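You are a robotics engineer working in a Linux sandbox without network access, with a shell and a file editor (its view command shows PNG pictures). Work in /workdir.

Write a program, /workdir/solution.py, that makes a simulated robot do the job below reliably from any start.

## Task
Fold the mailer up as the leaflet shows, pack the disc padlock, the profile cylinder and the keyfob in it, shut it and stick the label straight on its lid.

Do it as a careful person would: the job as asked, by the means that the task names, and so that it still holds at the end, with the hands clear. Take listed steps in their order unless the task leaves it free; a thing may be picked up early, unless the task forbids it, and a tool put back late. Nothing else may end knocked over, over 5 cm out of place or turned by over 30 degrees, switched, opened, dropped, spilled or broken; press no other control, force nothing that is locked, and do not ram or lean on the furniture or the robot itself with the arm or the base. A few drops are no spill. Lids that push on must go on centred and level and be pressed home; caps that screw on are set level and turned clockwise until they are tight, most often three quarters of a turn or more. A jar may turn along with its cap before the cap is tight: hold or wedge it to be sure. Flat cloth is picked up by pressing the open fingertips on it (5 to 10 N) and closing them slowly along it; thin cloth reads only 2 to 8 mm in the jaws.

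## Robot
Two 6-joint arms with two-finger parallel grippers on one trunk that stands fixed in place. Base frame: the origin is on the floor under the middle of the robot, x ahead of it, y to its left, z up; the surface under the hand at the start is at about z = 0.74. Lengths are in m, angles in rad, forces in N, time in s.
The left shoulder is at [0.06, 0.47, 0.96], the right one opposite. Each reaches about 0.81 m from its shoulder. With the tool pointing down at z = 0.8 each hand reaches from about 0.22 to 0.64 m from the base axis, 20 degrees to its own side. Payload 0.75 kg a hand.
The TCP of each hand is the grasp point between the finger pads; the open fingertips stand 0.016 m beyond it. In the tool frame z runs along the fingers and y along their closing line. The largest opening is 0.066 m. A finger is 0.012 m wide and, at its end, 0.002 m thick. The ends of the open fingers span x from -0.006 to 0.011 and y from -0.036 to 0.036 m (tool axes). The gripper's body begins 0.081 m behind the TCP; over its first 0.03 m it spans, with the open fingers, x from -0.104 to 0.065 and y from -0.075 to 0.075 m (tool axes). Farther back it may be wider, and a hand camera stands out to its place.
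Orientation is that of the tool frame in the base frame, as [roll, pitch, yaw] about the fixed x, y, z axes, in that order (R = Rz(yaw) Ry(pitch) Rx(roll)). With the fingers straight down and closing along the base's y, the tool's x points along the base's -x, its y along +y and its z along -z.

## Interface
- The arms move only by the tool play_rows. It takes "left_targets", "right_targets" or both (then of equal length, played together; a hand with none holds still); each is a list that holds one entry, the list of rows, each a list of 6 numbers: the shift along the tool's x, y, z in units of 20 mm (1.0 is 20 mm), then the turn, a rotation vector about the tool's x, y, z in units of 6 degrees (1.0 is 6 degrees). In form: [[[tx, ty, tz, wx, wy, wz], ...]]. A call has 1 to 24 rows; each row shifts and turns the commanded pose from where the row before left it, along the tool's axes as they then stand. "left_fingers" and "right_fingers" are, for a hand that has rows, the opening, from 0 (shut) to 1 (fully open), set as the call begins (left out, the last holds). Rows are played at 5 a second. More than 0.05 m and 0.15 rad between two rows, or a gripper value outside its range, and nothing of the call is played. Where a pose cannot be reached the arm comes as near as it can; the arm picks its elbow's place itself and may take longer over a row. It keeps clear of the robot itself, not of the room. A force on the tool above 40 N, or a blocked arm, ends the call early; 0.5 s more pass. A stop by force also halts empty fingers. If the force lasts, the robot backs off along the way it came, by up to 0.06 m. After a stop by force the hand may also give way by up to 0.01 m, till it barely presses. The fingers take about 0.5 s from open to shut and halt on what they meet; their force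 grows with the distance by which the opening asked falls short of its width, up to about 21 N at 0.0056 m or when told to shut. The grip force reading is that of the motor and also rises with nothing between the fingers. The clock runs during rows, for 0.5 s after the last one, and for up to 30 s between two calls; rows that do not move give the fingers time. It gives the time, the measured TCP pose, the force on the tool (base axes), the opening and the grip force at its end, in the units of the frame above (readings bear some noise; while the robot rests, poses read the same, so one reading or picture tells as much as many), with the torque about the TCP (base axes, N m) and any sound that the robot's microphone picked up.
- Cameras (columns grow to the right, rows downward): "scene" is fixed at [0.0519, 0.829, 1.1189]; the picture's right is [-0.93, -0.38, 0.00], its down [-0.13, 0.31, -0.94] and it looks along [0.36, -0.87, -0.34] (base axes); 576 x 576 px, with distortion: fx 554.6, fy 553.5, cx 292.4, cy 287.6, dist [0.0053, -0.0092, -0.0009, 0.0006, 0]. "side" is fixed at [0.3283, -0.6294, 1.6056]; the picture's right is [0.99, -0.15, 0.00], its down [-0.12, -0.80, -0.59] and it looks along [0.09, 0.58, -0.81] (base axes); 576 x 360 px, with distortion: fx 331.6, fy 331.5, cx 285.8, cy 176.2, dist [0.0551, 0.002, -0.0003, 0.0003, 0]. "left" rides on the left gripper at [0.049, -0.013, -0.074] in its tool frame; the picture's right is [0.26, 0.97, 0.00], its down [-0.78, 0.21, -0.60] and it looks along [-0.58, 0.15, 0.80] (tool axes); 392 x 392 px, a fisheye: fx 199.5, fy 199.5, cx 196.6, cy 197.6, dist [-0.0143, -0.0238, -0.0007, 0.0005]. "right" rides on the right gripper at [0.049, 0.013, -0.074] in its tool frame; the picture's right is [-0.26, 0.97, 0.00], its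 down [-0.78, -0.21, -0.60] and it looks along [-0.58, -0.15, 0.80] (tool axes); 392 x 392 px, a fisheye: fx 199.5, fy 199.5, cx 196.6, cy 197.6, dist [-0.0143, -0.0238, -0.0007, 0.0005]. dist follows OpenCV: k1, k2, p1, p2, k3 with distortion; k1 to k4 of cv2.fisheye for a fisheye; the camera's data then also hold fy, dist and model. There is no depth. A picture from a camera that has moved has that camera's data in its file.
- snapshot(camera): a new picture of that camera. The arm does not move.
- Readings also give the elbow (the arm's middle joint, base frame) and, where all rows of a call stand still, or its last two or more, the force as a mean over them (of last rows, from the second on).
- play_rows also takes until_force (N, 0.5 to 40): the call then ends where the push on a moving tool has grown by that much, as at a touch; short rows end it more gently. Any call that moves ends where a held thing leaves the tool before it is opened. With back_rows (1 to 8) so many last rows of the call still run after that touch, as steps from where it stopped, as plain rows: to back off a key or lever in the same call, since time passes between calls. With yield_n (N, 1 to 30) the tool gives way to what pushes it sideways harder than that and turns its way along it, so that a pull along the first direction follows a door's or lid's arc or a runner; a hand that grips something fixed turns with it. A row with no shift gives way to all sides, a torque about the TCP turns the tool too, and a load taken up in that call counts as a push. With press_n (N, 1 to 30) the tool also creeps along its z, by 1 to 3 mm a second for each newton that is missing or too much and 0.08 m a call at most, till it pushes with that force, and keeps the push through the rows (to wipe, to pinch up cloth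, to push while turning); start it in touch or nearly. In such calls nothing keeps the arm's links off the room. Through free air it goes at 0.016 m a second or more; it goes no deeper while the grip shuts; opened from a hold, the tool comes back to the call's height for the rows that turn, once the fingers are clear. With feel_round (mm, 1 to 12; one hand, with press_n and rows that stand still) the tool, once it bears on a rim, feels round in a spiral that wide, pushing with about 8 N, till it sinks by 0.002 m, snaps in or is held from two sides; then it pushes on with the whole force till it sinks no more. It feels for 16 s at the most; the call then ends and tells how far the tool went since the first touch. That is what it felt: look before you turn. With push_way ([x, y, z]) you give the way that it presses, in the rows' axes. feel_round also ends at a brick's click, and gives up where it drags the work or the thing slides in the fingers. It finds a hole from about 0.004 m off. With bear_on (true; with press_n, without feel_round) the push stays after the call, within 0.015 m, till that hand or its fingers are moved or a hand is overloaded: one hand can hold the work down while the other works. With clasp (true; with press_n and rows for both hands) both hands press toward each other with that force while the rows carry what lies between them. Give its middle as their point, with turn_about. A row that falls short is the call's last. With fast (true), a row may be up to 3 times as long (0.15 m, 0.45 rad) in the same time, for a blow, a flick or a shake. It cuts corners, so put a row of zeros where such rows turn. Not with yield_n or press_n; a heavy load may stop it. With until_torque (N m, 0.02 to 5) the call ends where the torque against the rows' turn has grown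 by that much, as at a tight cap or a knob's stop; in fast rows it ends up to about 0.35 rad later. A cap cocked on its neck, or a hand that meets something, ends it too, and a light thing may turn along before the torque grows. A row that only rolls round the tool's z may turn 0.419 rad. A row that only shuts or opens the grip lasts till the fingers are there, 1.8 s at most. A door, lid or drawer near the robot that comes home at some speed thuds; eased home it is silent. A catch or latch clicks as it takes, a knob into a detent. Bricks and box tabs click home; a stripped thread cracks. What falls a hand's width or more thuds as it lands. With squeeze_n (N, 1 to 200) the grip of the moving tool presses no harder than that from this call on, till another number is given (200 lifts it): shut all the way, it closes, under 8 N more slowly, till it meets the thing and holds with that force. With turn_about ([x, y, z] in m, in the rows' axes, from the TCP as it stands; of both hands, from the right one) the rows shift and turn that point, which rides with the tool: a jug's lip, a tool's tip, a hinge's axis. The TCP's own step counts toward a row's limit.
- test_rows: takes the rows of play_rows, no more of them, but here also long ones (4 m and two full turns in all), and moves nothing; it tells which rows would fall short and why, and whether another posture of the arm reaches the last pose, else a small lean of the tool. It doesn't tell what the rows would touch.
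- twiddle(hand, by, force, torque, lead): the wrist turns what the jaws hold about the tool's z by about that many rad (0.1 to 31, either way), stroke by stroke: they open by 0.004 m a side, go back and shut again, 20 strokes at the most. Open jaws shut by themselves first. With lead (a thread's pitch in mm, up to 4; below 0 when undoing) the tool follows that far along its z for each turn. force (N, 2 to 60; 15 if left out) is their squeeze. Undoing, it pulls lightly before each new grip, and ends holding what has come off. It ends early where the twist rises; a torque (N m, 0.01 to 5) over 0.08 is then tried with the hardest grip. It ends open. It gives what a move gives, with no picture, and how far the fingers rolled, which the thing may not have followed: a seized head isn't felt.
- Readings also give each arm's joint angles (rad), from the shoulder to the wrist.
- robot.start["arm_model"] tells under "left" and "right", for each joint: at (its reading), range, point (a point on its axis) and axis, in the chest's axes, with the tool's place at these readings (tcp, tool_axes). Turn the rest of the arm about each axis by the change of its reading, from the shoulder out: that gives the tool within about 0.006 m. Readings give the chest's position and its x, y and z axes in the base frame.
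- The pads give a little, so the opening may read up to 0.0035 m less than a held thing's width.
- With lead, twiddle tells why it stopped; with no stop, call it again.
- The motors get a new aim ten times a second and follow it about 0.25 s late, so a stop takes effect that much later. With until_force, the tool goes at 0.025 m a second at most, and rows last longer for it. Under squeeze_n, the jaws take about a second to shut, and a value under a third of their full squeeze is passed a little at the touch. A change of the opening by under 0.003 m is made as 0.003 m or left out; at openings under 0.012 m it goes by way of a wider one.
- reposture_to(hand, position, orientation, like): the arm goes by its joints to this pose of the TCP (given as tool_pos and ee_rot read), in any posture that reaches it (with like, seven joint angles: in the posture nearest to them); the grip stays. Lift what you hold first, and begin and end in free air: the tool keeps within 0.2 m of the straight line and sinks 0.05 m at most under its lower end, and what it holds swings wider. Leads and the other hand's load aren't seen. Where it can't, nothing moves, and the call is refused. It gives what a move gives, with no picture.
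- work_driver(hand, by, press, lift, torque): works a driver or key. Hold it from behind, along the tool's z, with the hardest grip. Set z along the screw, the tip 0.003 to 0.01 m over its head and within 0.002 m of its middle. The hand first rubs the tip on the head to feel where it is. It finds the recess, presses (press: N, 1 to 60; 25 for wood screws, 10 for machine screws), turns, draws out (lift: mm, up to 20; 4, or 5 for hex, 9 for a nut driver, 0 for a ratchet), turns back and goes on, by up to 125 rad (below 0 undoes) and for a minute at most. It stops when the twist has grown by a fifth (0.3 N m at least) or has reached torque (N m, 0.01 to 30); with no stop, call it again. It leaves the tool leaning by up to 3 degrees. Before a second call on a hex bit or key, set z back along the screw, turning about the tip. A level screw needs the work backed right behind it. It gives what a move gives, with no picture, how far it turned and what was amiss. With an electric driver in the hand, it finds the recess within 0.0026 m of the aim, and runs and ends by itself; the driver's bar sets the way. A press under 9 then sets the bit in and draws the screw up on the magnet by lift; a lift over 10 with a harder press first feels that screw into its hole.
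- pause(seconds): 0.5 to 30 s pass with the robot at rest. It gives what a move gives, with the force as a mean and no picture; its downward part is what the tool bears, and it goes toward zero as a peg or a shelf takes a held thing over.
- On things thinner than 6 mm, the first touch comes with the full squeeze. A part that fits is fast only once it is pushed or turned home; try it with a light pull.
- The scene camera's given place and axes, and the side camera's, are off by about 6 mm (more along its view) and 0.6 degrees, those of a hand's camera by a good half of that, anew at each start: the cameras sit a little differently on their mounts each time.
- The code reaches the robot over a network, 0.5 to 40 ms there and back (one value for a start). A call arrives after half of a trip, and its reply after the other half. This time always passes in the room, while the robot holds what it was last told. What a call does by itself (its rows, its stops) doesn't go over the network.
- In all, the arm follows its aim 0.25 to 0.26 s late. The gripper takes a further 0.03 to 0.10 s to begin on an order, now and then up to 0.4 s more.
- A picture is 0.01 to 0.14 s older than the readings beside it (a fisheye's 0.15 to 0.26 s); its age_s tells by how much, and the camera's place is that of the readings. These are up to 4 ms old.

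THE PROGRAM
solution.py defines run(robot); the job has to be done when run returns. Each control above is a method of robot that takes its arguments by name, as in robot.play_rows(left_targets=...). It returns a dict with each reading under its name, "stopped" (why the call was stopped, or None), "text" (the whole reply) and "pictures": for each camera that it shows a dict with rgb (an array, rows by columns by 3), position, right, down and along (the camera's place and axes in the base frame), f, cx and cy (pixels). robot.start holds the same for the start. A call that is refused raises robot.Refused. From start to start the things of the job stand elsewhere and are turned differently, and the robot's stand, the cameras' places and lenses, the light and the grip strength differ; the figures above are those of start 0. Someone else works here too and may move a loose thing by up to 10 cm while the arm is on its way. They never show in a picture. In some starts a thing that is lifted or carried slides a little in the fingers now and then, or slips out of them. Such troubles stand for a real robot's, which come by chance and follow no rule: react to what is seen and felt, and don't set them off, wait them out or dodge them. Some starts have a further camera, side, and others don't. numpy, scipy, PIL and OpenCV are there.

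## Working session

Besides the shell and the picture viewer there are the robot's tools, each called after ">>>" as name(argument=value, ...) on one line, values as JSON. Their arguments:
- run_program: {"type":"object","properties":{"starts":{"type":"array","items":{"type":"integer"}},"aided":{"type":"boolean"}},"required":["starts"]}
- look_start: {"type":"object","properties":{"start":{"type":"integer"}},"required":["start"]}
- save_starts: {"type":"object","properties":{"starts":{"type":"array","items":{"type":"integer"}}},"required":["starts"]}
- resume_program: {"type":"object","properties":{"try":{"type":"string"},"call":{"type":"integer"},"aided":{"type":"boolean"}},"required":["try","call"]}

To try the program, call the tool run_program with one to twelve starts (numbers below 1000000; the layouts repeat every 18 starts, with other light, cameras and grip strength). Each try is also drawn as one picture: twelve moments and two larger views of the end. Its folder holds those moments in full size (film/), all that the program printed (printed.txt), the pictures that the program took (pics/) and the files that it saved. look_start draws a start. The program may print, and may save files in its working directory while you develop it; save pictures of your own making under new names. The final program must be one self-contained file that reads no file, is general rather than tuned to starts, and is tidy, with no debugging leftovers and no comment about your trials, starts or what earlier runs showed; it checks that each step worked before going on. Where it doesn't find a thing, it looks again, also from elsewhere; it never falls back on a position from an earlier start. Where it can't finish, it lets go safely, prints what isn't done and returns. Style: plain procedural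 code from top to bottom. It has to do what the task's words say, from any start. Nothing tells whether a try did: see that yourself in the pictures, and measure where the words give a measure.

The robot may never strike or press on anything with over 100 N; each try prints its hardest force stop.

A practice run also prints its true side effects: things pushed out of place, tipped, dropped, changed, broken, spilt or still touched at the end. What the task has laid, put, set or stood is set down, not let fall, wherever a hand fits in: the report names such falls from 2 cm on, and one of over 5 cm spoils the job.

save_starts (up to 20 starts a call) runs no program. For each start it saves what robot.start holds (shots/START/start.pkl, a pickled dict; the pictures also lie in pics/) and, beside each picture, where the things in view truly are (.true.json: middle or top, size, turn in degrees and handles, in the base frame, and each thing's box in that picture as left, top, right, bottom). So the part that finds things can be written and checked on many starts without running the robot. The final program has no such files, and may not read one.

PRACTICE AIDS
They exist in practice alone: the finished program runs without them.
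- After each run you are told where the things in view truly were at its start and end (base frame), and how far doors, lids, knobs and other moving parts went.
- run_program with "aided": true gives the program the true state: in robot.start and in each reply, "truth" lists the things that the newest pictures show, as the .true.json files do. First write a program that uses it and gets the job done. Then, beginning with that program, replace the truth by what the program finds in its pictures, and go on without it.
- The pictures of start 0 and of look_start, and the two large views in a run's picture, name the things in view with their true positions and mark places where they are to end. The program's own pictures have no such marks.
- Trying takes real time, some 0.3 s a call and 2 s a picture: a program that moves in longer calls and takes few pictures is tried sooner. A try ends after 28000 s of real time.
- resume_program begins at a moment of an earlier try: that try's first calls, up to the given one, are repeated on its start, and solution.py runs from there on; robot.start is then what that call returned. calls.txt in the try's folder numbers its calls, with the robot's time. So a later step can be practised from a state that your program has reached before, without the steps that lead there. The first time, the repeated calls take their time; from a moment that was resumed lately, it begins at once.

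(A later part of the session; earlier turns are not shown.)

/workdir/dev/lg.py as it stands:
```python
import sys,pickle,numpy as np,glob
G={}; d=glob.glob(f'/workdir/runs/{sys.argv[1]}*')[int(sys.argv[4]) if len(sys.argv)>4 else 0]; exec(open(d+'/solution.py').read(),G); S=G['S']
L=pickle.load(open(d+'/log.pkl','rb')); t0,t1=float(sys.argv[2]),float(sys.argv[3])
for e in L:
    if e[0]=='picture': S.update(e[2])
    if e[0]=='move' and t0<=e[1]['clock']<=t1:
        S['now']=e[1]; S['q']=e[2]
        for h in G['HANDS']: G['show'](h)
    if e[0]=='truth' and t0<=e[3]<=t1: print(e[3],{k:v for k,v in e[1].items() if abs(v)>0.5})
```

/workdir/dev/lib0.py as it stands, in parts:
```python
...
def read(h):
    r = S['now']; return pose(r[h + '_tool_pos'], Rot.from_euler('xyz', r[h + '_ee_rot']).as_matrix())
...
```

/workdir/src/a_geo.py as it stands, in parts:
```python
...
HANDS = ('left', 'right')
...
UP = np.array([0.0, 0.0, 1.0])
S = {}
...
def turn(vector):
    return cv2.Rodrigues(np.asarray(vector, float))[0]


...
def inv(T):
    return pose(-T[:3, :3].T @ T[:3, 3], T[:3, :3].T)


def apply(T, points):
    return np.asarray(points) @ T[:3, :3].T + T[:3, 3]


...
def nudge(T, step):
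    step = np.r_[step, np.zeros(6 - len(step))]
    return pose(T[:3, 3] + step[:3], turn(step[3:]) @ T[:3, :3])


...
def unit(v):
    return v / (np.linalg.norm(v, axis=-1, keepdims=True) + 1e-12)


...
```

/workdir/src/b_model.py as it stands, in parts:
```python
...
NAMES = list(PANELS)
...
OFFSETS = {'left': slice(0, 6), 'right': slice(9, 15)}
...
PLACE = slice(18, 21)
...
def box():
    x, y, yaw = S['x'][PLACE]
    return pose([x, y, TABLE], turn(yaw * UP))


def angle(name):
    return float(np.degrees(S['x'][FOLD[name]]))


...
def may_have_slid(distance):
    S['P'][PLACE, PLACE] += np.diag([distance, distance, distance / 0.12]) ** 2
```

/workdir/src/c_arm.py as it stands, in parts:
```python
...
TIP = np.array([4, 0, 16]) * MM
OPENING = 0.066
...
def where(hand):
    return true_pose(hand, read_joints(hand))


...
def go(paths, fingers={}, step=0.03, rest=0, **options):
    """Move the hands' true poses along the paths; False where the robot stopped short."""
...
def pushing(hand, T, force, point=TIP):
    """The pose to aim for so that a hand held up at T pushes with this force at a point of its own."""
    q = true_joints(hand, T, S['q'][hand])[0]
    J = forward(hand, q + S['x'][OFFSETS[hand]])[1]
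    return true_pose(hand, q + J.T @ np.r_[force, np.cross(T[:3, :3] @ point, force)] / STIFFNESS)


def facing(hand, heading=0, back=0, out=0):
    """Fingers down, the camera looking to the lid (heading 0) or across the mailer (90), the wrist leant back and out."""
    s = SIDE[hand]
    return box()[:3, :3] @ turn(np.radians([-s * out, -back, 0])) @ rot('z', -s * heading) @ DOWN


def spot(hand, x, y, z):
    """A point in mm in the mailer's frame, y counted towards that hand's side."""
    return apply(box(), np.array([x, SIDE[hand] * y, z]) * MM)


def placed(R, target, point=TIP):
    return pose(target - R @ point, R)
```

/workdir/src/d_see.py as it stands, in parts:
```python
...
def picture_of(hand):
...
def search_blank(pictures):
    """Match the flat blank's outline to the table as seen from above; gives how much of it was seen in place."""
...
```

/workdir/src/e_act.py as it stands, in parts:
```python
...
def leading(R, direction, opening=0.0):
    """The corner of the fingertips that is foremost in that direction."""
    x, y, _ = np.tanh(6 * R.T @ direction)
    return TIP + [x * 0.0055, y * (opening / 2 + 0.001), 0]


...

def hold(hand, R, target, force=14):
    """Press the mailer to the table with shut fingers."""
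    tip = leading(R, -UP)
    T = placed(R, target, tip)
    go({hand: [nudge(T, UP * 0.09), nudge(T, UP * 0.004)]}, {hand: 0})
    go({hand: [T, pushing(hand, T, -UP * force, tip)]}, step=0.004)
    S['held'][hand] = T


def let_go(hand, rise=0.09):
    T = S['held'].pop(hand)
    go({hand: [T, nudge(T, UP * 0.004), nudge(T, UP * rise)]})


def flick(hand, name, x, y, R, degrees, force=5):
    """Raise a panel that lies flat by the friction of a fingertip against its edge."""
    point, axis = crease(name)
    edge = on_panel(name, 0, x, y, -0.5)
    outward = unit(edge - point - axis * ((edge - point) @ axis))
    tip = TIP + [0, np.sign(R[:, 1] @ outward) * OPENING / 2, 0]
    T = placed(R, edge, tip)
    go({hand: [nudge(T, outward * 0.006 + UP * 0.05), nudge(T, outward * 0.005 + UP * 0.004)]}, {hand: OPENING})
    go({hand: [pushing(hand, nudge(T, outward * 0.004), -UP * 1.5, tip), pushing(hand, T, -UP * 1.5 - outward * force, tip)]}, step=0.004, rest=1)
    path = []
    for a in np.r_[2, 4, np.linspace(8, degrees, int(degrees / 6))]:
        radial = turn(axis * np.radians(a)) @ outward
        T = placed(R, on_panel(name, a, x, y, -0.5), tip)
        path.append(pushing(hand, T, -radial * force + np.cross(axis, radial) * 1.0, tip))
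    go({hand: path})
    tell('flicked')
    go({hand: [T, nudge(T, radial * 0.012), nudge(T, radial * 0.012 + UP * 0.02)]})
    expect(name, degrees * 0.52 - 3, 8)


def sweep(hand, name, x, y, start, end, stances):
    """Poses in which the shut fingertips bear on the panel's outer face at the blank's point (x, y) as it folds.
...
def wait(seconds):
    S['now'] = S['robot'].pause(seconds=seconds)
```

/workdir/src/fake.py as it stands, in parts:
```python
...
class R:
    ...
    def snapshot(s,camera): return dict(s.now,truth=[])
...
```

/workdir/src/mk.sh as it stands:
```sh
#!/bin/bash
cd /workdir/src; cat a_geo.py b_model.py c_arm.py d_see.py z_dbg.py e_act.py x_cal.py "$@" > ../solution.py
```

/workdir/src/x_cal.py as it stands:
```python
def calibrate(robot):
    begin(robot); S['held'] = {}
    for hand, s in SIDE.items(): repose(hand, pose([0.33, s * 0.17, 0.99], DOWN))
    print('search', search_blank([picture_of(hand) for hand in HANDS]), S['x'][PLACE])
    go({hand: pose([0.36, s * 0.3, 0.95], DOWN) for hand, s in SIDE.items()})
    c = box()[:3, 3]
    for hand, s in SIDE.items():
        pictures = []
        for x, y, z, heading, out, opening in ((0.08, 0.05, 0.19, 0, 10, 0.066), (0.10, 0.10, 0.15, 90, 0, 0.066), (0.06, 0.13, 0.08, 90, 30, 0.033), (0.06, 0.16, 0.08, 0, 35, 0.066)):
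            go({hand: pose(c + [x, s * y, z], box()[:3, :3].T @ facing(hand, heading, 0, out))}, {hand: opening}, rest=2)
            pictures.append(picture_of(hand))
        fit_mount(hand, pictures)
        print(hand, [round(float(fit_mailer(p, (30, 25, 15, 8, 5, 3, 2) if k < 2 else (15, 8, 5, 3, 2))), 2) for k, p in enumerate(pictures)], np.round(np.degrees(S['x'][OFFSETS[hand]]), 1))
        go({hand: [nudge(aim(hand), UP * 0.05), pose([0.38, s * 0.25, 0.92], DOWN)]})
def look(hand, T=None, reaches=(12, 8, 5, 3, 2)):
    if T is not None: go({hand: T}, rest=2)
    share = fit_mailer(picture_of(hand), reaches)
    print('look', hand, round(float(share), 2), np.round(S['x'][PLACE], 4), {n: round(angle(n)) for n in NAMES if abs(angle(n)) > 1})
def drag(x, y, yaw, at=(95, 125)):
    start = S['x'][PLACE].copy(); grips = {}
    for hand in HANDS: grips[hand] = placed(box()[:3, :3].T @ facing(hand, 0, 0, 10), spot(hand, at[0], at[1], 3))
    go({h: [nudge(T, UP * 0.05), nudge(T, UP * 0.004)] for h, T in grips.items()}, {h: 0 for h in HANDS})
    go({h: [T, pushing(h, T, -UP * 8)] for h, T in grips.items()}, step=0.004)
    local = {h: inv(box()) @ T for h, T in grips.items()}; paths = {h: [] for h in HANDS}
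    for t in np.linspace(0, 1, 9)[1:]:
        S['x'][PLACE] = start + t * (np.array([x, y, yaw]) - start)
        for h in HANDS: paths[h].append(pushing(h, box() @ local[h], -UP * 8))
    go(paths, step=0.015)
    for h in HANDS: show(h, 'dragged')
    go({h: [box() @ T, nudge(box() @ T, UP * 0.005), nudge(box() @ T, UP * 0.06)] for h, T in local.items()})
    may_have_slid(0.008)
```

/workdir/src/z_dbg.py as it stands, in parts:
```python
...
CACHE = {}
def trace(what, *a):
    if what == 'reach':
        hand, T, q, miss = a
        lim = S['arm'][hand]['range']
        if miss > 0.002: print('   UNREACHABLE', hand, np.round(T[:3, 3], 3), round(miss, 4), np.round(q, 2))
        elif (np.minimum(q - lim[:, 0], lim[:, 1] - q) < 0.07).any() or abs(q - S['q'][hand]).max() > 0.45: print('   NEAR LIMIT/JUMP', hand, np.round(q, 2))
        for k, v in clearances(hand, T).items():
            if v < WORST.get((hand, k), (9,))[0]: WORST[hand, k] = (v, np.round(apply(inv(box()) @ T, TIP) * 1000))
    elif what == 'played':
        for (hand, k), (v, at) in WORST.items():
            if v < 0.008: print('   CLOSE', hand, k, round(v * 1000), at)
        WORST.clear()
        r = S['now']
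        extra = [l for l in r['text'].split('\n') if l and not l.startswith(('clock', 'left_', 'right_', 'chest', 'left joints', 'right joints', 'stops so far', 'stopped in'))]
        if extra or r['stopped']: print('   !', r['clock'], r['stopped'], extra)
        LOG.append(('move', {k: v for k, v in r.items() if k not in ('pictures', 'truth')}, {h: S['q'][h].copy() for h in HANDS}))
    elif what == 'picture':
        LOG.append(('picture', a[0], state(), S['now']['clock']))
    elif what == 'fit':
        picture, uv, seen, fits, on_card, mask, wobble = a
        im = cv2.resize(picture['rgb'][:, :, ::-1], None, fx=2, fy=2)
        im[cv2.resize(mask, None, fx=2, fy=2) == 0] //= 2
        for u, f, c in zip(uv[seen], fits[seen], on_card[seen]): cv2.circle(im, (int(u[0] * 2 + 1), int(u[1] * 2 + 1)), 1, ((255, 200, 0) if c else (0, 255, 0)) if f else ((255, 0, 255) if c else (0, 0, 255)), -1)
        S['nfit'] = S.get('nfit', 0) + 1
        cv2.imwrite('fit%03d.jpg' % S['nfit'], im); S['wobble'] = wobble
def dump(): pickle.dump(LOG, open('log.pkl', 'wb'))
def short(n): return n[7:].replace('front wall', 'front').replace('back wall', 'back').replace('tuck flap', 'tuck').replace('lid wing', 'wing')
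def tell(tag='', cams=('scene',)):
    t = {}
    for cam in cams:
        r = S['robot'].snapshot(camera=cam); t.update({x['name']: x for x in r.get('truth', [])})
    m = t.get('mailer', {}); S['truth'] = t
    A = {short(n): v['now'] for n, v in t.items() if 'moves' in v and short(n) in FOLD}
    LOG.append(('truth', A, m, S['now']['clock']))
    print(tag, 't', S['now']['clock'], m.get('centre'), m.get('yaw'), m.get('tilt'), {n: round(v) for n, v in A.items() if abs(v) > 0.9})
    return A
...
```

```bash
cd /workdir/src; python3 - <<'E'
s=open('z_dbg.py').read()
s=s.replace("""        if miss > 0.002: print('   UNREACHABLE', hand, np.round(T[:3, 3], 3), round(miss, 4), np.round(q, 2))
        elif (np.minimum(q - lim[:, 0], lim[:, 1] - q) < 0.07).any() or abs(q - S['q'][hand]).max() > 0.45: print('   NEAR LIMIT/JUMP', hand, np.round(q, 2))""",
"""        at = np.round(apply(inv(box()) @ T, TIP) * 1000)
        if miss > 0.002: warn('UNREACHABLE', hand, at, round(miss, 4), np.round(q, 2))
        elif (np.minimum(q - lim[:, 0], lim[:, 1] - q) < 0.07).any() or abs(q - S['q'][hand]).max() > 0.45: warn('NEAR LIMIT/JUMP', hand, at, np.round(q, 2), np.round(q - S['q'][hand], 2))
        elif q[2] < 0.3: warn('STRETCHED', hand, at, np.round(q, 2))""")
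s=s.replace("def trace(what, *a):","""def warn(*a):
    key = (a[0], a[1], S['now']['clock'])
    if key not in CACHE and CACHE.get('n', 0) < 14: print('  ', S['now']['clock'], *a); CACHE['n'] = CACHE.get('n', 0) + 1
    CACHE[key] = 1
def trace(what, *a):""")
s=s.replace("print('   CLOSE', hand, k, round(v * 1000), at)","warn('CLOSE ' + k, hand, round(v * 1000), at)")
s=s.replace("""    print(tag, 't', S['now']['clock'], m.get('centre'), m.get('yaw'), m.get('tilt'), {n: round(v) for n, v in A.items() if abs(v) > 0.9})""",
"""    off = '' if not m else '(%d %d %d tilt %d)' % (*np.round((np.array(m['centre'][:2]) - S['x'][PLACE][:2]) * 1000), round(m['yaw'] + 90 - np.degrees(S['x'][PLACE][2])), m['tilt'])
    print(tag, 't%d' % S['now']['clock'], off, brief(A))""")
s=s.replace("def tell(","def brief(A): return ' '.join('%s=%d' % (n if ' ' not in n else ''.join(w[0] for w in n.split()).upper(), round(A[n])) for n in NAMES if n in A and abs(A[n]) > 1.5)\ndef tell(")
open('z_dbg.py','w').write(s)
s=open('e_act.py').read()
a=s.index("def hold("); b=s.index("def let_go(")
s=s[:a]+'''def hold(hand, x, y, out, force=16, opening=0.05):
    """Press the mailer to the table with both fingertips."""
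    R = facing(hand, 90, 0, out)
    tip = leading(R, -UP) * [1, 0, 1]
    T = placed(R, spot(hand, x, y, 3), tip)
    go({hand: [nudge(T, UP * 0.09), nudge(T, UP * 0.004)]}, {hand: opening})
    go({hand: [T, pushing(hand, T, -UP * force, tip)]}, step=0.004)
    S['held'][hand] = T


'''+s[b:]
s=s.replace("np.r_[2, 4, np.linspace(8, degrees, int(degrees / 6))]","np.r_[0, 1, 2, 4, 6, np.linspace(9, degrees, int(degrees / 6))]")
s+='''

def drag(x, y, yaw, at):
    """Slide the mailer over the table under both hands."""
    start, grips = S['x'][PLACE].copy(), {}
    for hand in HANDS:
        grips[hand] = placed(box()[:3, :3].T @ facing(hand, 0, 10, 15), spot(hand, *at, 3))
    go({hand: [nudge(T, UP * 0.09), nudge(T, UP * 0.004)] for hand, T in grips.items()}, dict.fromkeys(HANDS, 0))
    go({hand: [T, pushing(hand, T, -UP * 6)] for hand, T in grips.items()}, step=0.004)
    before = [apply(inv(box()) @ where(hand), TIP) for hand in HANDS]
    paths = {hand: [] for hand in HANDS}
    for t in np.linspace(0, 1, 9)[1:]:
        last, S['x'][PLACE] = box(), start + t * (np.array([x, y, yaw]) - start)
        for hand, T in grips.items():
            step = apply(box() @ inv(last) @ T, TIP) - apply(T, TIP)
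            grips[hand] = nudge(T, step)
            paths[hand].append(pushing(hand, grips[hand], -UP * 6 + unit(step) * min(1.5, np.linalg.norm(step) / 0.002)))
    go(paths, step=0.012, rest=1)
    after = [apply(where(hand), TIP) for hand in HANDS]
    yaw = np.angle(complex(*(after[0] - after[1])[:2]) / complex(*(before[0] - before[1])[:2]))
    S['x'][PLACE] = np.r_[(np.mean(after, 0) - turn(yaw * UP) @ np.mean(before, 0))[:2], yaw]
    go({hand: [where(hand), nudge(where(hand), UP * 0.005), nudge(where(hand), UP * 0.09)] for hand in HANDS})
    may_have_slid(0.005)
'''
open('e_act.py','w').write(s)
s=open('x_cal.py').read()
s=s[:s.index("def drag(")]
s=s.replace("print('search', search_blank([picture_of(hand) for hand in HANDS]), S['x'][PLACE])","search_blank([picture_of(hand) for hand in HANDS])")
s=s.replace(", np.round(np.degrees(S['x'][OFFSETS[hand]]), 1))",")")
s=s.replace("np.round(S['x'][PLACE], 4), {n: round(angle(n)) for n in NAMES if abs(angle(n)) > 1})","np.round(S['x'][PLACE], 3), brief({n: angle(n) for n in NAMES}))")
open('x_cal.py','w').write(s)
E
cat > x9.py <<'E'
BACK = [(0, 90, 0, 42), (20, 90, 0, 55), (40, 90, -5, 65), (60, 90, -18, 65), (90, 90, -25, 57), (120, 90, -20, 45), (150, 90, -10, 30)]
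def run(robot):
    calibrate(robot)
    drag(0.30, 0.03, 0, (95, 125)); tell('dragged')
    look('right', placed(facing('right', 90, 0, 10), spot('right', 100, 150, 110)))
    look('left', placed(facing('left', 90, 0, 10), spot('left', 150, 150, 110))); tell('looked')
    hold('right', 165, 50, 35)
    flick('left', 'left wing', 200, 150.6, facing('left', 0, 10, 22), 80); tell('released')
    let_go('right')
    hold('right', -20, 60, 30)
    R = facing('left', 90, 0, 42); low = leading(R, -UP)
    go({'left': [placed(R, spot('left', 145, 190, 90), low)]}, {'left': 0})
    go({'left': [placed(R, spot('left', 145, 160, 20), low), placed(R, spot('left', 145, 135, 2.5), low), placed(R, spot('left', 140, 100, 2.5), low)]}, step=0.015); tell('under')
    path = sweep('left', 'back', 137, 85, 8, 88, BACK)
    go({'left': path}); tell('88', ('scene', 'side')); wait(10)
    path = sweep('left', 'back', 137, 85, 88, 35, BACK)
    go({'left': path}); tell('back')
    let_go('right')
    hold('right', -10, 165, 42)
    go({'left': sweep('left', 'back', 125, 85, 35, 120, BACK)}); tell('120')
    go({'left': sweep('left', 'back', 125, 85, 120, 152, BACK)}); tell('152', ('scene', 'side')); wait(15); tell('held')
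    go({'left': sweep('left', 'back', 125, 85, 152, 70, BACK)}); tell('back')
    dump()
E
./mk.sh x9.py; for k in 12 1 15; do python3 fake.py $k | grep -v '^--' | grep -v '^l[oe]\|^ri'; done
```

```text
calls 40 time 118.8
calls 40 time 120.2
calls 40 time 119.2
```

>>> run_program(starts=[12], aided=true)

```text
start 12: the program ran to its end; ended at 128 s after 65 calls; force stops 0; side effects: order box right side is still touched; picture: runs/018_start12/film.png
truly, at the start (base frame, m): mailer middle [0.336, 0.004, 0.741], turned -64.0 degrees; disc padlock middle [0.687, 0.405, 0.749], turned -6.0 degrees; mailer inside top [0.34, 0.006, 0.743], turned -64.0 degrees; profile cylinder middle [0.541, 0.304, 0.748], turned 146.0 degrees; keyfob middle [0.681, 0.216, 0.748], turned 13.0 degrees; label middle [0.5, -0.33, 0.815], turned -95.0 degrees; mailer right outer wall middle [0.396, -0.119, 0.741], turned to 0.0 degrees (shut 90.0, open 0.0); mailer front wall middle [0.251, -0.038, 0.741], turned to 0.0 degrees (shut 90.0, open 0.0); mailer left lid wing middle [0.454, 0.192, 0.741], turned to 0.0 degrees (shut 90.0, open 0.0); mailer back wall middle [0.422, 0.046, 0.741], turned to -0.0 degrees (shut 90.0, open 0.0); mailer right front ear middle [0.308, -0.152, 0.741], turned to -0.0 degrees (shut 90.0, open 0.0); mailer right wall top middle [0.412, -0.152, 0.741], turned to 0.0 degrees (shut 90.0, open 0.0); mailer right back ear middle [0.476, -0.07, 0.741], turned to 0.0 degrees (shut 90.0, open 0.0); mailer left back ear middle [0.364, 0.159, 0.741], turned to 0.0 degrees (shut 90.0, open 0.0); mailer right inner wall middle [0.428, -0.185, 0.741], turned to 0.0 degrees (shut 90.0, open 0.0); mailer left outer wall middle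 [0.276, 0.127, 0.741], turned to 0.0 degrees (shut 90.0, open 0.0)
truly, at the end (base frame, m): mailer middle [0.313, 0.014, 0.742], turned -86.0 degrees; disc padlock middle [0.687, 0.405, 0.749], turned -6.0 degrees; mailer inside top [0.317, 0.014, 0.743], turned -86.0 degrees; profile cylinder middle [0.541, 0.304, 0.748], turned 146.0 degrees; keyfob middle [0.681, 0.216, 0.748], turned 13.0 degrees; label middle [0.5, -0.33, 0.815], turned -95.0 degrees; mailer right wall top middle [0.325, -0.16, 0.741], turned to 0.6 degrees (shut 90.0, open 0.0); mailer right outer wall middle [0.322, -0.123, 0.741], turned to -0.1 degrees (shut 90.0, open 0.0); mailer right inner wall middle [0.327, -0.196, 0.742], turned to -0.0 degrees (shut 90.0, open 0.0); mailer left back ear middle [0.398, 0.147, 0.742], turned to 0.0 degrees (shut 90.0, open 0.0); mailer right front ear middle [0.228, -0.12, 0.742], turned to 0.0 degrees (shut 90.0, open 0.0); mailer left outer wall middle [0.304, 0.15, 0.742], turned to 0.1 degrees (shut 90.0, open 0.0); mailer right back ear middle [0.415, -0.107, 0.742], turned to 0.0 degrees (shut 90.0, open 0.0); mailer left wall top middle [0.301, 0.187, 0.742], turned to -0.0 degrees (shut 90.0, open 0.0); mailer back wall middle [0.408, 0.02, 0.742], turned to -0.0 degrees (shut 90.0, open 0.0); mailer left lid wing middle [0.494, 0.143, 0.742], turned to -0.0 degrees (shut 90.0, open 0.0)
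truly, parts that move: mailer right outer wall turns from 90 (shut) to 0 (open) degrees: 0 at the start, -0.1 to 0 on the way, -0.1 at the end; mailer front wall turns from 90 (shut) to 0 (open) degrees: 0 at the start, 0 to 0 on the way, 0 at the end; mailer left lid wing turns from 90 (shut) to 0 (open) degrees: 0 at the start, 0 to 0.1 on the way, -0 at the end; mailer back wall turns from 90 (shut) to 0 (open) degrees: -0 at the start, -0 to -0 on the way, -0 at the end; mailer right front ear turns from 90 (shut) to 0 (open) degrees: -0 at the start, -0 to -0 on the way, 0 at the end; mailer right wall top turns from 90 (shut) to 0 (open) degrees: 0 at the start, 0 to 0.6 on the way, 0.6 at the end; mailer right back ear turns from 90 (shut) to 0 (open) degrees: 0 at the start, 0 to 0 on the way, 0 at the end; mailer left back ear turns from 90 (shut) to 0 (open) degrees: 0 at the start, 0 to 0 on the way, 0 at the end
left [1.0, 0.97, 0.89, 0.98]
right [1.0, 0.99, 0.93, 0.97]
dragged t44 (9 -8 6 tilt 0) 
look right 0.82 [0.311 0.015 0.121] 
look left 0.83 [0.311 0.014 0.12 ] 
looked t52 (-3 3 0 tilt 0) 
flicked t68 (-4 2 0 tilt 0) 
released t69 (-4 2 0 tilt 0) 
under t82 (0 0 -2 tilt 0) 
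88 t85 (2 -1 -3 tilt 0) 
back t98 (1 -1 -3 tilt 0) 
120 t107 (2 -1 -3 tilt 0) 
152 t109 (2 -1 -3 tilt 0) 
held t125 (2 0 -3 tilt 0) 
back t128 (2 0 -3 tilt 0)
```

```bash
cd /workdir; python3 dev/lg.py 018 34 45 | cut -c1-150
```

```text
 l t 35.4 tip [144.1 207.8 167.2] real-aim [ 0.4 -0.3  3.3] [-0.3 -0.7 -0. ] F [3.1, -1.8, -2.6] w 0.0659
 r t 35.4 tip [ -73.1 -241.6  165. ] real-aim [ 3.  -1.3  0.9] [ 0.2  0.1 -0.1] F [1.6, 1.0, -4.5] w 0.0659
 l t 38.2 tip [ 95.  125.6   7.4] real-aim [-0.3  0.5  0.4] [ 0.1  0.1 -0.2] F [1.4, -1.9, 3.4] w 0.0
 r t 38.2 tip [  92.8 -126.5    3.6] real-aim [-3.2 -1.3 -2.5] [-0.1  0.2  0. ] F [-2.6, -1.5, 4.7] w 0.0
 l t 40.1 tip [ 94.9 125.8   4.1] real-aim [ 4.6 -3.6  7.4] [-1.  -0.9  0.1] F [0.5, 0.4, 9.9] w 0.0
 r t 40.1 tip [  93.8 -126.3    3.3] real-aim [ 3.4  4.4 11.7] [ 0.7 -0.8  0.1] F [-6.5, -6.5, 14.4] w 0.0
 l t 42.7 tip [112.8 113.3   4.1] real-aim [-1.  -6.5  6.4] [-0.6 -0.2 -0.6] F [-8.6, 5.5, 11.9] w 0.0
 r t 42.7 tip [   8.1 -115.4    2.6] real-aim [ 9.8  0.3 10.1] [ 1.2 -1.2 -0.8] F [7.6, 4.7, 1.1] w 0.0
 l t 44.3 tip [114.1 110.   92.3] real-aim [ 2.6 -2.5 -1.8] [ 0.2  0.  -0.1] F [-0.3, 0.5, -5.9] w 0.0
 r t 44.3 tip [   8.8 -115.8   93.8] real-aim [ 1.7 -1.2  1.2] [ 0.2 -0.2 -0.6] F [0.1, 0.8, -6.3] w 0.0
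44.3 {}
```

```bash
cd /workdir; cat > dev/mont.py <<'E'
import sys,cv2,numpy as np,glob
# mont.py OUT COLS SIZE files...
out,cols,size=sys.argv[1],int(sys.argv[2]),int(sys.argv[3]); ims=[]
for f in sys.argv[4:]:
    im=cv2.imread(f); s=size/im.shape[1]; im=cv2.resize(im,None,fx=s,fy=s,interpolation=cv2.INTER_AREA if s<1 else cv2.INTER_CUBIC)
    cv2.putText(im,f.split('/')[-1][:-4],(3,14),0,0.5,(0,255,255),1); ims.append(im)
h=max(i.shape[0] for i in ims); ims=[cv2.copyMakeBorder(i,0,h-i.shape[0],0,size-i.shape[1],0) for i in ims]
while len(ims)%cols: ims.append(ims[0]*0)
cv2.imwrite(out,np.vstack([np.hstack(ims[i:i+cols]) for i in range(0,len(ims),cols)]))
E
python3 dev/mont.py v/a.png 2 600 runs/018_start12/fit009.jpg runs/018_start12/fit010.jpg
```

```text
(no output)
```

View /workdir/v/a.png

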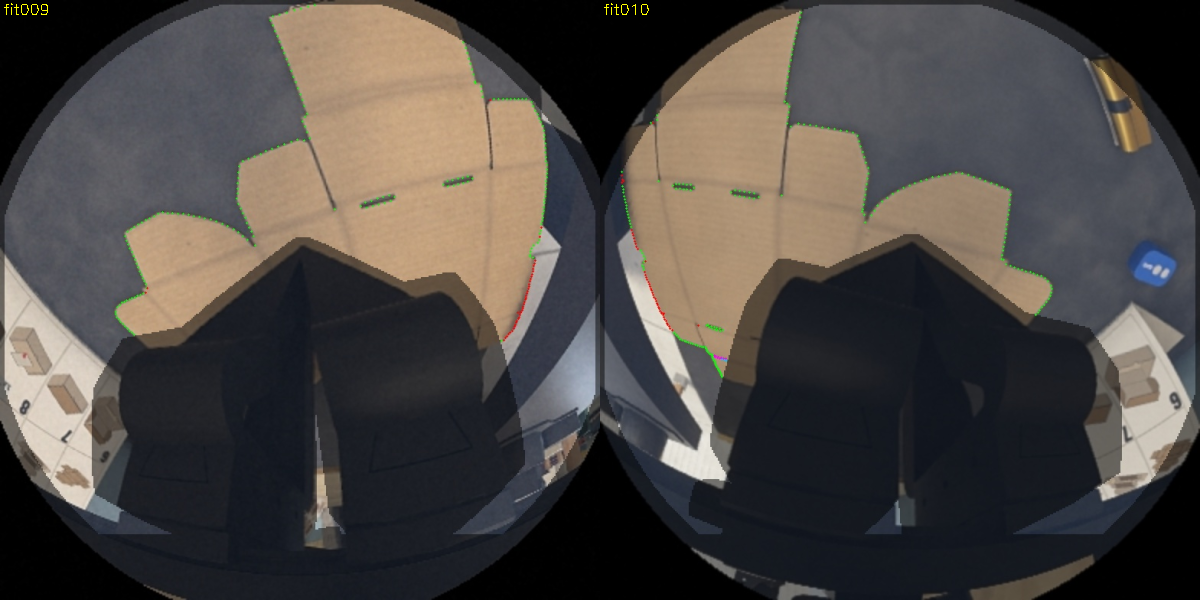

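```bash
cd /workdir; sed -i "s/if e\[0\]=='picture': S.update(e\[2\])/if e[0]=='picture': S.update(e[2]); G['fit_mailer'](e[1]) if e[3]>36 else 0/; s/^L=pickle/G['trace']=lambda *a:None\nL=pickle/" dev/lg.py; python3 dev/lg.py 018 55 70 | cut -c1-150
```

```text
 l t 57.5 tip [151.7 151.1 109.1] real-aim [ 1.4  0.4 -0.9] [ 0.  -0.1  0.2] F [-6.1, 4.0, 0.3] w 0.0
 r t 57.5 tip [165.2 -46.5   6.3] real-aim [13.1 10.8 31.4] [ 3.2 -2.3 -0.7] F [-3.8, -2.2, 21.2] w 0.0494
 l t 61.6 tip [200.3 127.7  15.4] real-aim [ 1.1  2.8 -1.8] [0.3 0.2 0.1] F [2.7, -1.3, 4.4] w 0.0659
 r t 61.6 tip [165.2 -46.6   6.3] real-aim [13.1 10.7 31.4] [ 3.2 -2.2 -0.6] F [-3.1, -1.4, 20.2] w 0.0494
 l t 64.2 tip [200.9 119.2  14.5] real-aim [14.2 20.4 -0.4] [ 0.4 -0.   2.1] F [-12.7, 14.9, 8.4] w 0.0659
 r t 64.2 tip [165.3 -46.9   6.2] real-aim [13.2 10.5 31.3] [ 3.1 -2.3 -0.6] F [-2.4, -1.4, 20.9] w 0.0496
 l t 68.4 tip [189.8  67.   65.1] real-aim [ 0.7 -0.3  0.3] [ 0.1  0.2 -0.1] F [-9.0, 7.0, 1.1] w 0.0659
 r t 68.4 tip [165.1 -47.1   6.3] real-aim [13.1 10.3 31.4] [ 3.1 -2.3 -0.6] F [-2.3, -0.3, 21.7] w 0.0496
68.4 {}
 l t 69.6 tip [201.1  74.2 102.3] real-aim [ 2.2  0.2 -0.9] [-0.1  0.   0.2] F [0.2, 0.6, -6.6] w 0.0659
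 r t 69.6 tip [165.1 -47.1   6.3] real-aim [13.1 10.3 31.4] [ 3.1 -2.3 -0.6] F [-1.8, -0.7, 22.0] w 0.0496
69.6 {}
```

```bash
cd /workdir/src; cat > x10.py <<'E'
def truth_xy():
    t = {x['name']: x for x in S['robot'].snapshot(camera='scene')['truth']}; m = t['mailer']
    return np.array(m['centre'][:2]), m['yaw'] + 90
def run(robot):
    calibrate(robot)
    hand = 'left'; sign = 1
    for heading, back, out, opening in ((0, 10, 15, 0), (90, 0, 30, 0.05), (90, 0, 0, 0.05), (90, 0, 12, 0.05), (-90, 0, 25, 0.05)):
        res = []
        for force in (3, 6, 12, 6):
            c0, y0 = truth_xy(); S['x'][PLACE] = np.r_[c0, np.radians(y0)]
            R = facing(hand, heading, back, out); tip = leading(R, -UP) * [1, 0, 1]
            T = placed(R, spot(hand, 20, 10, 3), tip)
            go({hand: [nudge(T, UP * 0.03), nudge(T, UP * 0.004)]}, {hand: opening})
            go({hand: [T, pushing(hand, T, -UP * force, tip)]}, step=0.004)
            a = apply(where(hand), tip); d = np.array([0, sign * 0.05, 0]); sign = -sign
            go({hand: [pushing(hand, nudge(T, d * t), -UP * force, tip) for t in np.linspace(0.1, 1, 6)]}, rest=1)
            b = apply(where(hand), tip); c1, y1 = truth_xy()
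            go({hand: [where(hand), nudge(where(hand), UP * 0.04)]})
            res.append('F%d tip %d box %d yaw %d;' % (force, np.linalg.norm(b - a) * 1000, np.linalg.norm(c1 - c0) * 1000, y1 - y0))
        print(heading, back, out, opening, *res)
E
./mk.sh x10.py
```

```text
(no output)
```

>>> run_program(starts=[14,5], aided=true)

```text
start 14: the program ran to its end; ended at 180 s after 144 calls; force stops 0; side effects: none; picture: runs/019_start14/film.png
truly, at the start (base frame, m): mailer middle [0.305, 0.078, 0.741], turned -83.0 degrees; disc padlock middle [0.534, 0.313, 0.749], turned -169.0 degrees; mailer inside top [0.309, 0.078, 0.743], turned -83.0 degrees; profile cylinder middle [0.412, 0.32, 0.748], turned -10.0 degrees; keyfob middle [0.63, 0.393, 0.748], turned 85.0 degrees; label middle [0.615, -0.258, 0.815], turned -101.0 degrees; mailer right outer wall middle [0.322, -0.058, 0.741], turned to 0.0 degrees (shut 90.0, open 0.0); mailer right wall top middle [0.327, -0.095, 0.741], turned to 0.0 degrees (shut 90.0, open 0.0); mailer right inner wall middle [0.332, -0.131, 0.741], turned to 0.0 degrees (shut 90.0, open 0.0); mailer right back ear middle [0.414, -0.037, 0.741], turned to 0.0 degrees (shut 90.0, open 0.0); mailer right front ear middle [0.228, -0.06, 0.741], turned to -0.0 degrees (shut 90.0, open 0.0); mailer right lid wing middle [0.507, -0.015, 0.741], turned to 0.0 degrees (shut 90.0, open 0.0); mailer back wall middle [0.4, 0.09, 0.741], turned to -0.0 degrees (shut 90.0, open 0.0); mailer front wall middle [0.211, 0.066, 0.741], turned to 0.0 degrees (shut 90.0, open 0.0); mailer lid middle [0.492, 0.101, 0.741], turned to -0.0 degrees (shut 90.0, open 0.0); mailer left back ear middle [0.382, 0.216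, 0.741], turned to 0.0 degrees (shut 90.0, open 0.0)
truly, at the end (base frame, m): mailer middle [0.393, -0.036, 0.741], turned -85.0 degrees; disc padlock middle [0.534, 0.313, 0.749], turned -169.0 degrees; mailer inside top [0.397, -0.036, 0.743], turned -85.0 degrees; profile cylinder middle [0.412, 0.32, 0.748], turned -10.0 degrees; keyfob middle [0.63, 0.393, 0.748], turned 85.0 degrees; label middle [0.615, -0.258, 0.815], turned -101.0 degrees; mailer back wall middle [0.488, -0.029, 0.742], turned to 0.0 degrees (shut 90.0, open 0.0); mailer front wall middle [0.299, -0.044, 0.742], turned to 0.0 degrees (shut 90.0, open 0.0); mailer left outer wall middle [0.382, 0.1, 0.742], turned to 0.0 degrees (shut 90.0, open 0.0); mailer left back ear middle [0.477, 0.098, 0.742], turned to 0.0 degrees (shut 90.0, open 0.0); mailer right outer wall middle [0.404, -0.173, 0.742], turned to 0.0 degrees (shut 90.0, open 0.0); mailer right back ear middle [0.497, -0.156, 0.742], turned to 0.0 degrees (shut 90.0, open 0.0); mailer lid middle [0.581, -0.021, 0.742], turned to -0.0 degrees (shut 90.0, open 0.0); mailer left wall top middle [0.38, 0.137, 0.742], turned to -0.0 degrees (shut 90.0, open 0.0); mailer left front ear middle [0.29, 0.084, 0.742], turned to 0.0 degrees (shut 90.0, open 0.0); mailer right inner wall middle [0.41, -0.246, 0.742], turned to 0.0 degrees (shut 90.0, open 0.0)
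truly, parts that move: mailer right outer wall turns from 90 (shut) to 0 (open) degrees: 0 at the start, 0 to 0.1 on the way, 0 at the end; mailer right wall top turns from 90 (shut) to 0 (open) degrees: 0 at the start, 0 to 0 on the way, -0 at the end; mailer right inner wall turns from 90 (shut) to 0 (open) degrees: 0 at the start, 0 to 0 on the way, 0 at the end; mailer right back ear turns from 90 (shut) to 0 (open) degrees: 0 at the start, 0 to 0 on the way, 0 at the end; mailer right front ear turns from 90 (shut) to 0 (open) degrees: -0 at the start, -0 to -0 on the way, 0 at the end; mailer right lid wing turns from 90 (shut) to 0 (open) degrees: 0 at the start, 0 to 0 on the way, 0 at the end; mailer back wall turns from 90 (shut) to 0 (open) degrees: -0 at the start, -0 to -0 on the way, 0 at the end; mailer front wall turns from 90 (shut) to 0 (open) degrees: 0 at the start, 0 to 0 on the way, 0 at the end
left [1.0, 0.95, 0.93, 0.96]
right [0.99, 0.97, 0.95, 0.93]
0 10 15 0 F3 tip 46 box 27 yaw -1; F6 tip 43 box 41 yaw 1; F12 tip 44 box 36 yaw -1; F6 tip 43 box 41 yaw 1;
90 0 30 0.05 F3 tip 47 box 24 yaw -2; F6 tip 43 box 41 yaw 1; F12 tip 44 box 33 yaw -1; F6 tip 43 box 40 yaw 1;
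90 0 0 0.05 F3 tip 46 box 23 yaw -1; F6 tip 45 box 43 yaw 1; F12 tip 43 box 33 yaw -2; F6 tip 42 box 41 yaw 1;
90 0 12 0.05 F3 tip 47 box 25 yaw -1; F6 tip 42 box 38 yaw 1; F12 tip 41 box 30 yaw -1; F6 tip 46 box 44 yaw 1;
   130.9 NEAR LIMIT/JUMP left [24.  4. 38.] [ 0.91  0.76  1.37  0.21  0.62 -3.  ] [-0.01 -0.    0.01  0.03 -0.01 -0.13]
   130.9 UNREACHABLE left [23.  4. 38.] 0.0067 [ 0.91  0.76  1.38  0.23  0.61 -3.07]
   138.2 UNREACHABLE left [23.  6.  8.] 0.0101 [ 0.87  0.83  1.36  0.41  0.61 -3.07]
   138.2 NEAR LIMIT/JUMP left [21. 10. -1.] [ 0.87  0.85  1.37  0.41  0.61 -3.07] [-0.  0.  0.  0.  0.  0.]
   143.0 NEAR LIMIT/JUMP left [21. 15. -1.] [ 0.87  0.84  1.39  0.42  0.6  -3.07] [-0.01 -0.01  0.02  0.01 -0.01 -0.  ]
   145.1 NEAR LIMIT/JUMP left [26. 45. 15.] [ 0.82  0.73  1.55  0.52  0.53 -3.05] [ 0.02 -0.02 -0.02  0.   -0.    0.01]
   146.2 NEAR LIMIT/JUMP left [29. 13. 54.] [ 0.82  0.65  1.54  0.46  0.61 -3.07] [ 0.    0.01 -0.    0.   -0.   -0.09]
   146.2 UNREACHABLE left [28. 12. 52.] 0.0125 [ 0.82  0.66  1.54  0.46  0.61 -3.07]
   149.4 UNREACHABLE left [23.  7.  8.] 0.0102 [ 0.84  0.76  1.52  0.48  0.55 -3.07]
   149.4 NEAR LIMIT/JUMP left [19. 13. -5.] [ 0.84  0.78  1.52  0.48  0.55 -3.07] [-0.  0.  0.  0.  0.  0.]
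   154.8 NEAR LIMIT/JUMP left [18.  8. -5.] [ 0.85  0.79  1.5   0.47  0.56 -3.07] [ 0.01  0.01 -0.02 -0.01  0.01 -0.  ]
   156.8 NEAR LIMIT/JUMP left [ 26. -38.   4.] [ 0.89  0.88  1.29  0.37  0.64 -3.06] [-0.01 -0.01 -0.02 -0.01  0.    0.01]
   158.2 UNREACHABLE left [22.  4. 52.] 0.0056 [ 0.88  0.8   1.27  0.33  0.71 -3.07]
   160.9 UNREACHABLE left [23.  6.  8.] 0.0109 [ 0.87  0.88  1.26  0.38  0.66 -3.07]
-90 0 25 0.05 F3 tip 45 box 30 yaw 0; F6 tip 39 box 45 yaw 0; F12 tip 41 box 34 yaw 0; F6 tip 38 box 43 yaw 0;

start 5: the program ran to its end; ended at 174 s after 144 calls; force stops 0; side effects: none; picture: runs/019_start5/film.png
truly, at the start (base frame, m): mailer middle [0.329, 0.079, 0.741], turned -78.0 degrees; disc padlock middle [0.541, 0.305, 0.749], turned 28.0 degrees; mailer inside top [0.333, 0.08, 0.743], turned -78.0 degrees; profile cylinder middle [0.515, 0.435, 0.748], turned -169.0 degrees; keyfob middle [0.647, 0.292, 0.748], turned 92.0 degrees; label middle [0.461, -0.342, 0.815], turned -91.0 degrees; mailer right front ear middle [0.264, -0.065, 0.741], turned to -0.0 degrees (shut 90.0, open 0.0); mailer right outer wall middle [0.358, -0.055, 0.741], turned to 0.0 degrees (shut 90.0, open 0.0); mailer right wall top middle [0.366, -0.091, 0.741], turned to 0.0 degrees (shut 90.0, open 0.0); mailer front wall middle [0.236, 0.059, 0.741], turned to 0.0 degrees (shut 90.0, open 0.0); mailer right inner wall middle [0.373, -0.126, 0.741], turned to 0.0 degrees (shut 90.0, open 0.0); mailer right back ear middle [0.447, -0.026, 0.741], turned to 0.0 degrees (shut 90.0, open 0.0); mailer left back ear middle [0.394, 0.224, 0.741], turned to 0.0 degrees (shut 90.0, open 0.0); mailer left lid wing middle [0.489, 0.233, 0.741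], turned to 0.0 degrees (shut 90.0, open 0.0); mailer left wall top middle [0.292, 0.249, 0.741], turned to 0.0 degrees (shut 90.0, open 0.0); mailer left inner wall middle [0.285, 0.285, 0.741], turned to 0.0 degrees (shut 90.0, open 0.0)
truly, at the end (base frame, m): mailer middle [0.391, -0.044, 0.741], turned -77.0 degrees; disc padlock middle [0.541, 0.306, 0.749], turned 27.0 degrees; mailer inside top [0.395, -0.043, 0.743], turned -77.0 degrees; profile cylinder middle [0.515, 0.435, 0.748], turned -169.0 degrees; keyfob middle [0.647, 0.292, 0.748], turned 92.0 degrees; label middle [0.461, -0.342, 0.815], turned -91.0 degrees; mailer back wall middle [0.484, -0.023, 0.742], turned to 0.0 degrees (shut 90.0, open 0.0); mailer front wall middle [0.298, -0.065, 0.742], turned to 0.0 degrees (shut 90.0, open 0.0); mailer left outer wall middle [0.361, 0.09, 0.742], turned to 0.0 degrees (shut 90.0, open 0.0); mailer left back ear middle [0.454, 0.101, 0.742], turned to 0.0 degrees (shut 90.0, open 0.0); mailer right outer wall middle [0.421, -0.177, 0.742], turned to 0.0 degrees (shut 90.0, open 0.0); mailer left front ear middle [0.271, 0.06, 0.742], turned to 0.0 degrees (shut 90.0, open 0.0); mailer right back ear middle [0.51, -0.147, 0.742], turned to 0.0 degrees (shut 90.0, open 0.0); mailer left wall top middle [0.352, 0.126, 0.742], turned to 0.0 degrees (shut 90.0, open 0.0); mailer lid middle [0.575, -0.002, 0.742], turned to -0.0 degrees (shut 90.0, open 0.0); mailer right front ear middle [0.328, -0.189, 0.742], turned to 0.0 degrees (shut 90.0, open 0.0)
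truly, parts that move: mailer right front ear turns from 90 (shut) to 0 (open) degrees: -0 at the start, -0 to -0 on the way, 0 at the end; mailer right outer wall turns from 90 (shut) to 0 (open) degrees: 0 at the start, 0 to 0 on the way, 0 at the end; mailer right wall top turns from 90 (shut) to 0 (open) degrees: 0 at the start, 0 to 0 on the way, 0 at the end; mailer front wall turns from 90 (shut) to 0 (open) degrees: 0 at the start, 0 to 0 on the way, 0 at the end; mailer right inner wall turns from 90 (shut) to 0 (open) degrees: 0 at the start, 0 to 0 on the way, -0 at the end; mailer right back ear turns from 90 (shut) to 0 (open) degrees: 0 at the start, 0 to 0 on the way, 0 at the end; mailer left back ear turns from 90 (shut) to 0 (open) degrees: 0 at the start, 0 to 0 on the way, 0 at the end; mailer left lid wing turns from 90 (shut) to 0 (open) degrees: 0 at the start, 0 to 0 on the way, 0 at the end
left [0.99, 0.96, 0.96, 0.98]
right [1.0, 0.99, 0.96, 0.98]
0 10 15 0 F3 tip 48 box 22 yaw -1; F6 tip 43 box 44 yaw 1; F12 tip 47 box 41 yaw -2; F6 tip 42 box 41 yaw 2;
90 0 30 0.05 F3 tip 47 box 23 yaw -2; F6 tip 41 box 41 yaw 1; F12 tip 44 box 35 yaw -1; F6 tip 43 box 42 yaw 1;
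90 0 0 0.05 F3 tip 45 box 14 yaw 0; F6 tip 44 box 43 yaw 1; F12 tip 42 box 34 yaw -1; F6 tip 44 box 41 yaw 2;
90 0 12 0.05 F3 tip 46 box 19 yaw -1; F6 tip 43 box 43 yaw 1; F12 tip 45 box 36 yaw -1; F6 tip 43 box 40 yaw 2;
   129.7 UNREACHABLE left [23.  3. 37.] 0.0053 [ 0.94  0.77  1.36  0.17  0.6  -3.  ]
   137.2 UNREACHABLE left [22.  6.  8.] 0.0107 [ 0.91  0.83  1.37  0.32  0.57 -3.  ]
   137.2 NEAR LIMIT/JUMP left [21. 10. -1.] [ 0.91  0.85  1.37  0.32  0.57 -3.  ] [-0.  0.  0.  0.  0.  0.]
   140.8 NEAR LIMIT/JUMP left [22. 15. -1.] [ 0.91  0.83  1.39  0.33  0.56 -3.  ] [-0.01 -0.01  0.02  0.01 -0.01  0.  ]
   142.8 NEAR LIMIT/JUMP left [29. 48. 13.] [ 0.86  0.72  1.58  0.44  0.47 -3.  ] [ 0.02 -0.02 -0.    0.   -0.01  0.  ]
   143.9 UNREACHABLE left [27. 11. 51.] 0.0038 [ 0.86  0.65  1.57  0.38  0.55 -3.  ]
   146.6 UNREACHABLE left [23.  6.  8.] 0.01 [ 0.88  0.75  1.54  0.41  0.5  -3.  ]
   146.6 NEAR LIMIT/JUMP left [19. 13. -5.] [ 0.88  0.77  1.55  0.41  0.5  -3.  ] [-0.  0.  0.  0.  0.  0.]
   151.0 NEAR LIMIT/JUMP left [18.  8. -6.] [ 0.88  0.78  1.52  0.4   0.51 -3.  ] [ 0.01  0.01 -0.02 -0.01  0.01  0.  ]
   153.0 NEAR LIMIT/JUMP left [ 27. -38.  11.] [ 0.91  0.85  1.31  0.3   0.59 -3.  ] [-0.03 -0.03 -0.01 -0.   -0.01  0.  ]
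   154.2 UNREACHABLE left [19.  8. 49.] 0.0075 [ 0.91  0.78  1.31  0.27  0.67 -3.  ]
   156.4 UNREACHABLE left [22.  6.  8.] 0.0109 [ 0.9   0.87  1.28  0.32  0.62 -3.  ]
   156.4 NEAR LIMIT/JUMP left [ 15.  21. -19.] [ 0.9   0.91  1.3   0.31  0.63 -3.  ] [-0.  0.  0.  0.  0.  0.]
   160.2 NEAR LIMIT/JUMP left [ 16.  26. -18.] [ 0.9   0.9   1.32  0.32  0.62 -3.  ] [-0.01 -0.01  0.02  0.01 -0.01  0.  ]
-90 0 25 0.05 F3 tip 45 box 35 yaw -1; F6 tip 39 box 45 yaw 0; F12 tip 40 box 36 yaw 0; F6 tip 40 box 47 yaw 0;
```

```bash
cd /workdir/src; python3 - <<'E'
s=open('e_act.py').read()
s=s.replace("def flick(hand, name, x, y, R, degrees, force=5):","def flick(hand, name, x, y, R, degrees, force=6):")
s=s.replace("go({hand: [pushing(hand, nudge(T, outward * 0.004), -UP * 1.5, tip), pushing(hand, T, -UP * 1.5 - outward * force, tip)]}, step=0.004, rest=1)",
"go({hand: [pushing(hand, nudge(T, outward * 0.004), -UP * 4, tip), pushing(hand, T, -UP * 3 - outward * (force + 1), tip)]}, step=0.004, rest=1)\n    print('   edge', np.round((apply(where(hand), tip) - edge) @ np.c_[outward, UP] * 1000, 1))")
s=s.replace("pushing(hand, T, -UP * 6)]","pushing(hand, T, -UP * 10)]").replace("-UP * 6 + unit(step) * min(1.5, np.linalg.norm(step) / 0.002)","-UP * 10 + unit(step) * min(4, np.linalg.norm(step) / 0.001)")
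s=s.replace("may_have_slid(0.005)","may_have_slid(0.015)")
open('e_act.py','w').write(s)
s=open('x_cal.py').read()
s=s.replace("go({hand: T}, rest=2)\n    share","go({hand: T}, {hand: OPENING}, rest=2)\n    share")
open('x_cal.py','w').write(s)
s=open('x9.py').read()
a=s.index("    drag("); b=s.index("    hold('right', 165")
s=s[:a]+"""    for _ in range(3):
        drag(0.30, 0.03, 0, (95, 125)); tell('dragged')
        look('left', placed(facing('left', 90, 0, 10), spot('left', 130, 150, 150)), (25, 15, 8, 5, 3, 2))
        look('right', placed(facing('right', 90, 0, 10), spot('right', 100, 150, 110))); tell('looked')
        if (abs(S['x'][PLACE] - [0.3, 0.03, 0]) < [0.008, 0.012, 0.06]).all(): break
"""+s[b:]
s=s.replace("facing('left', 0, 10, 22)","facing('left', 0, 0, 18)")
open('x9.py','w').write(s)
E
./mk.sh x9.py; for k in 12; do python3 fake.py $k | grep -v '^--' | grep -v '^l[oe]\|^ri'; done
```

```text
   edge [-36.6  -0.8]
calls 40 time 120.2
```

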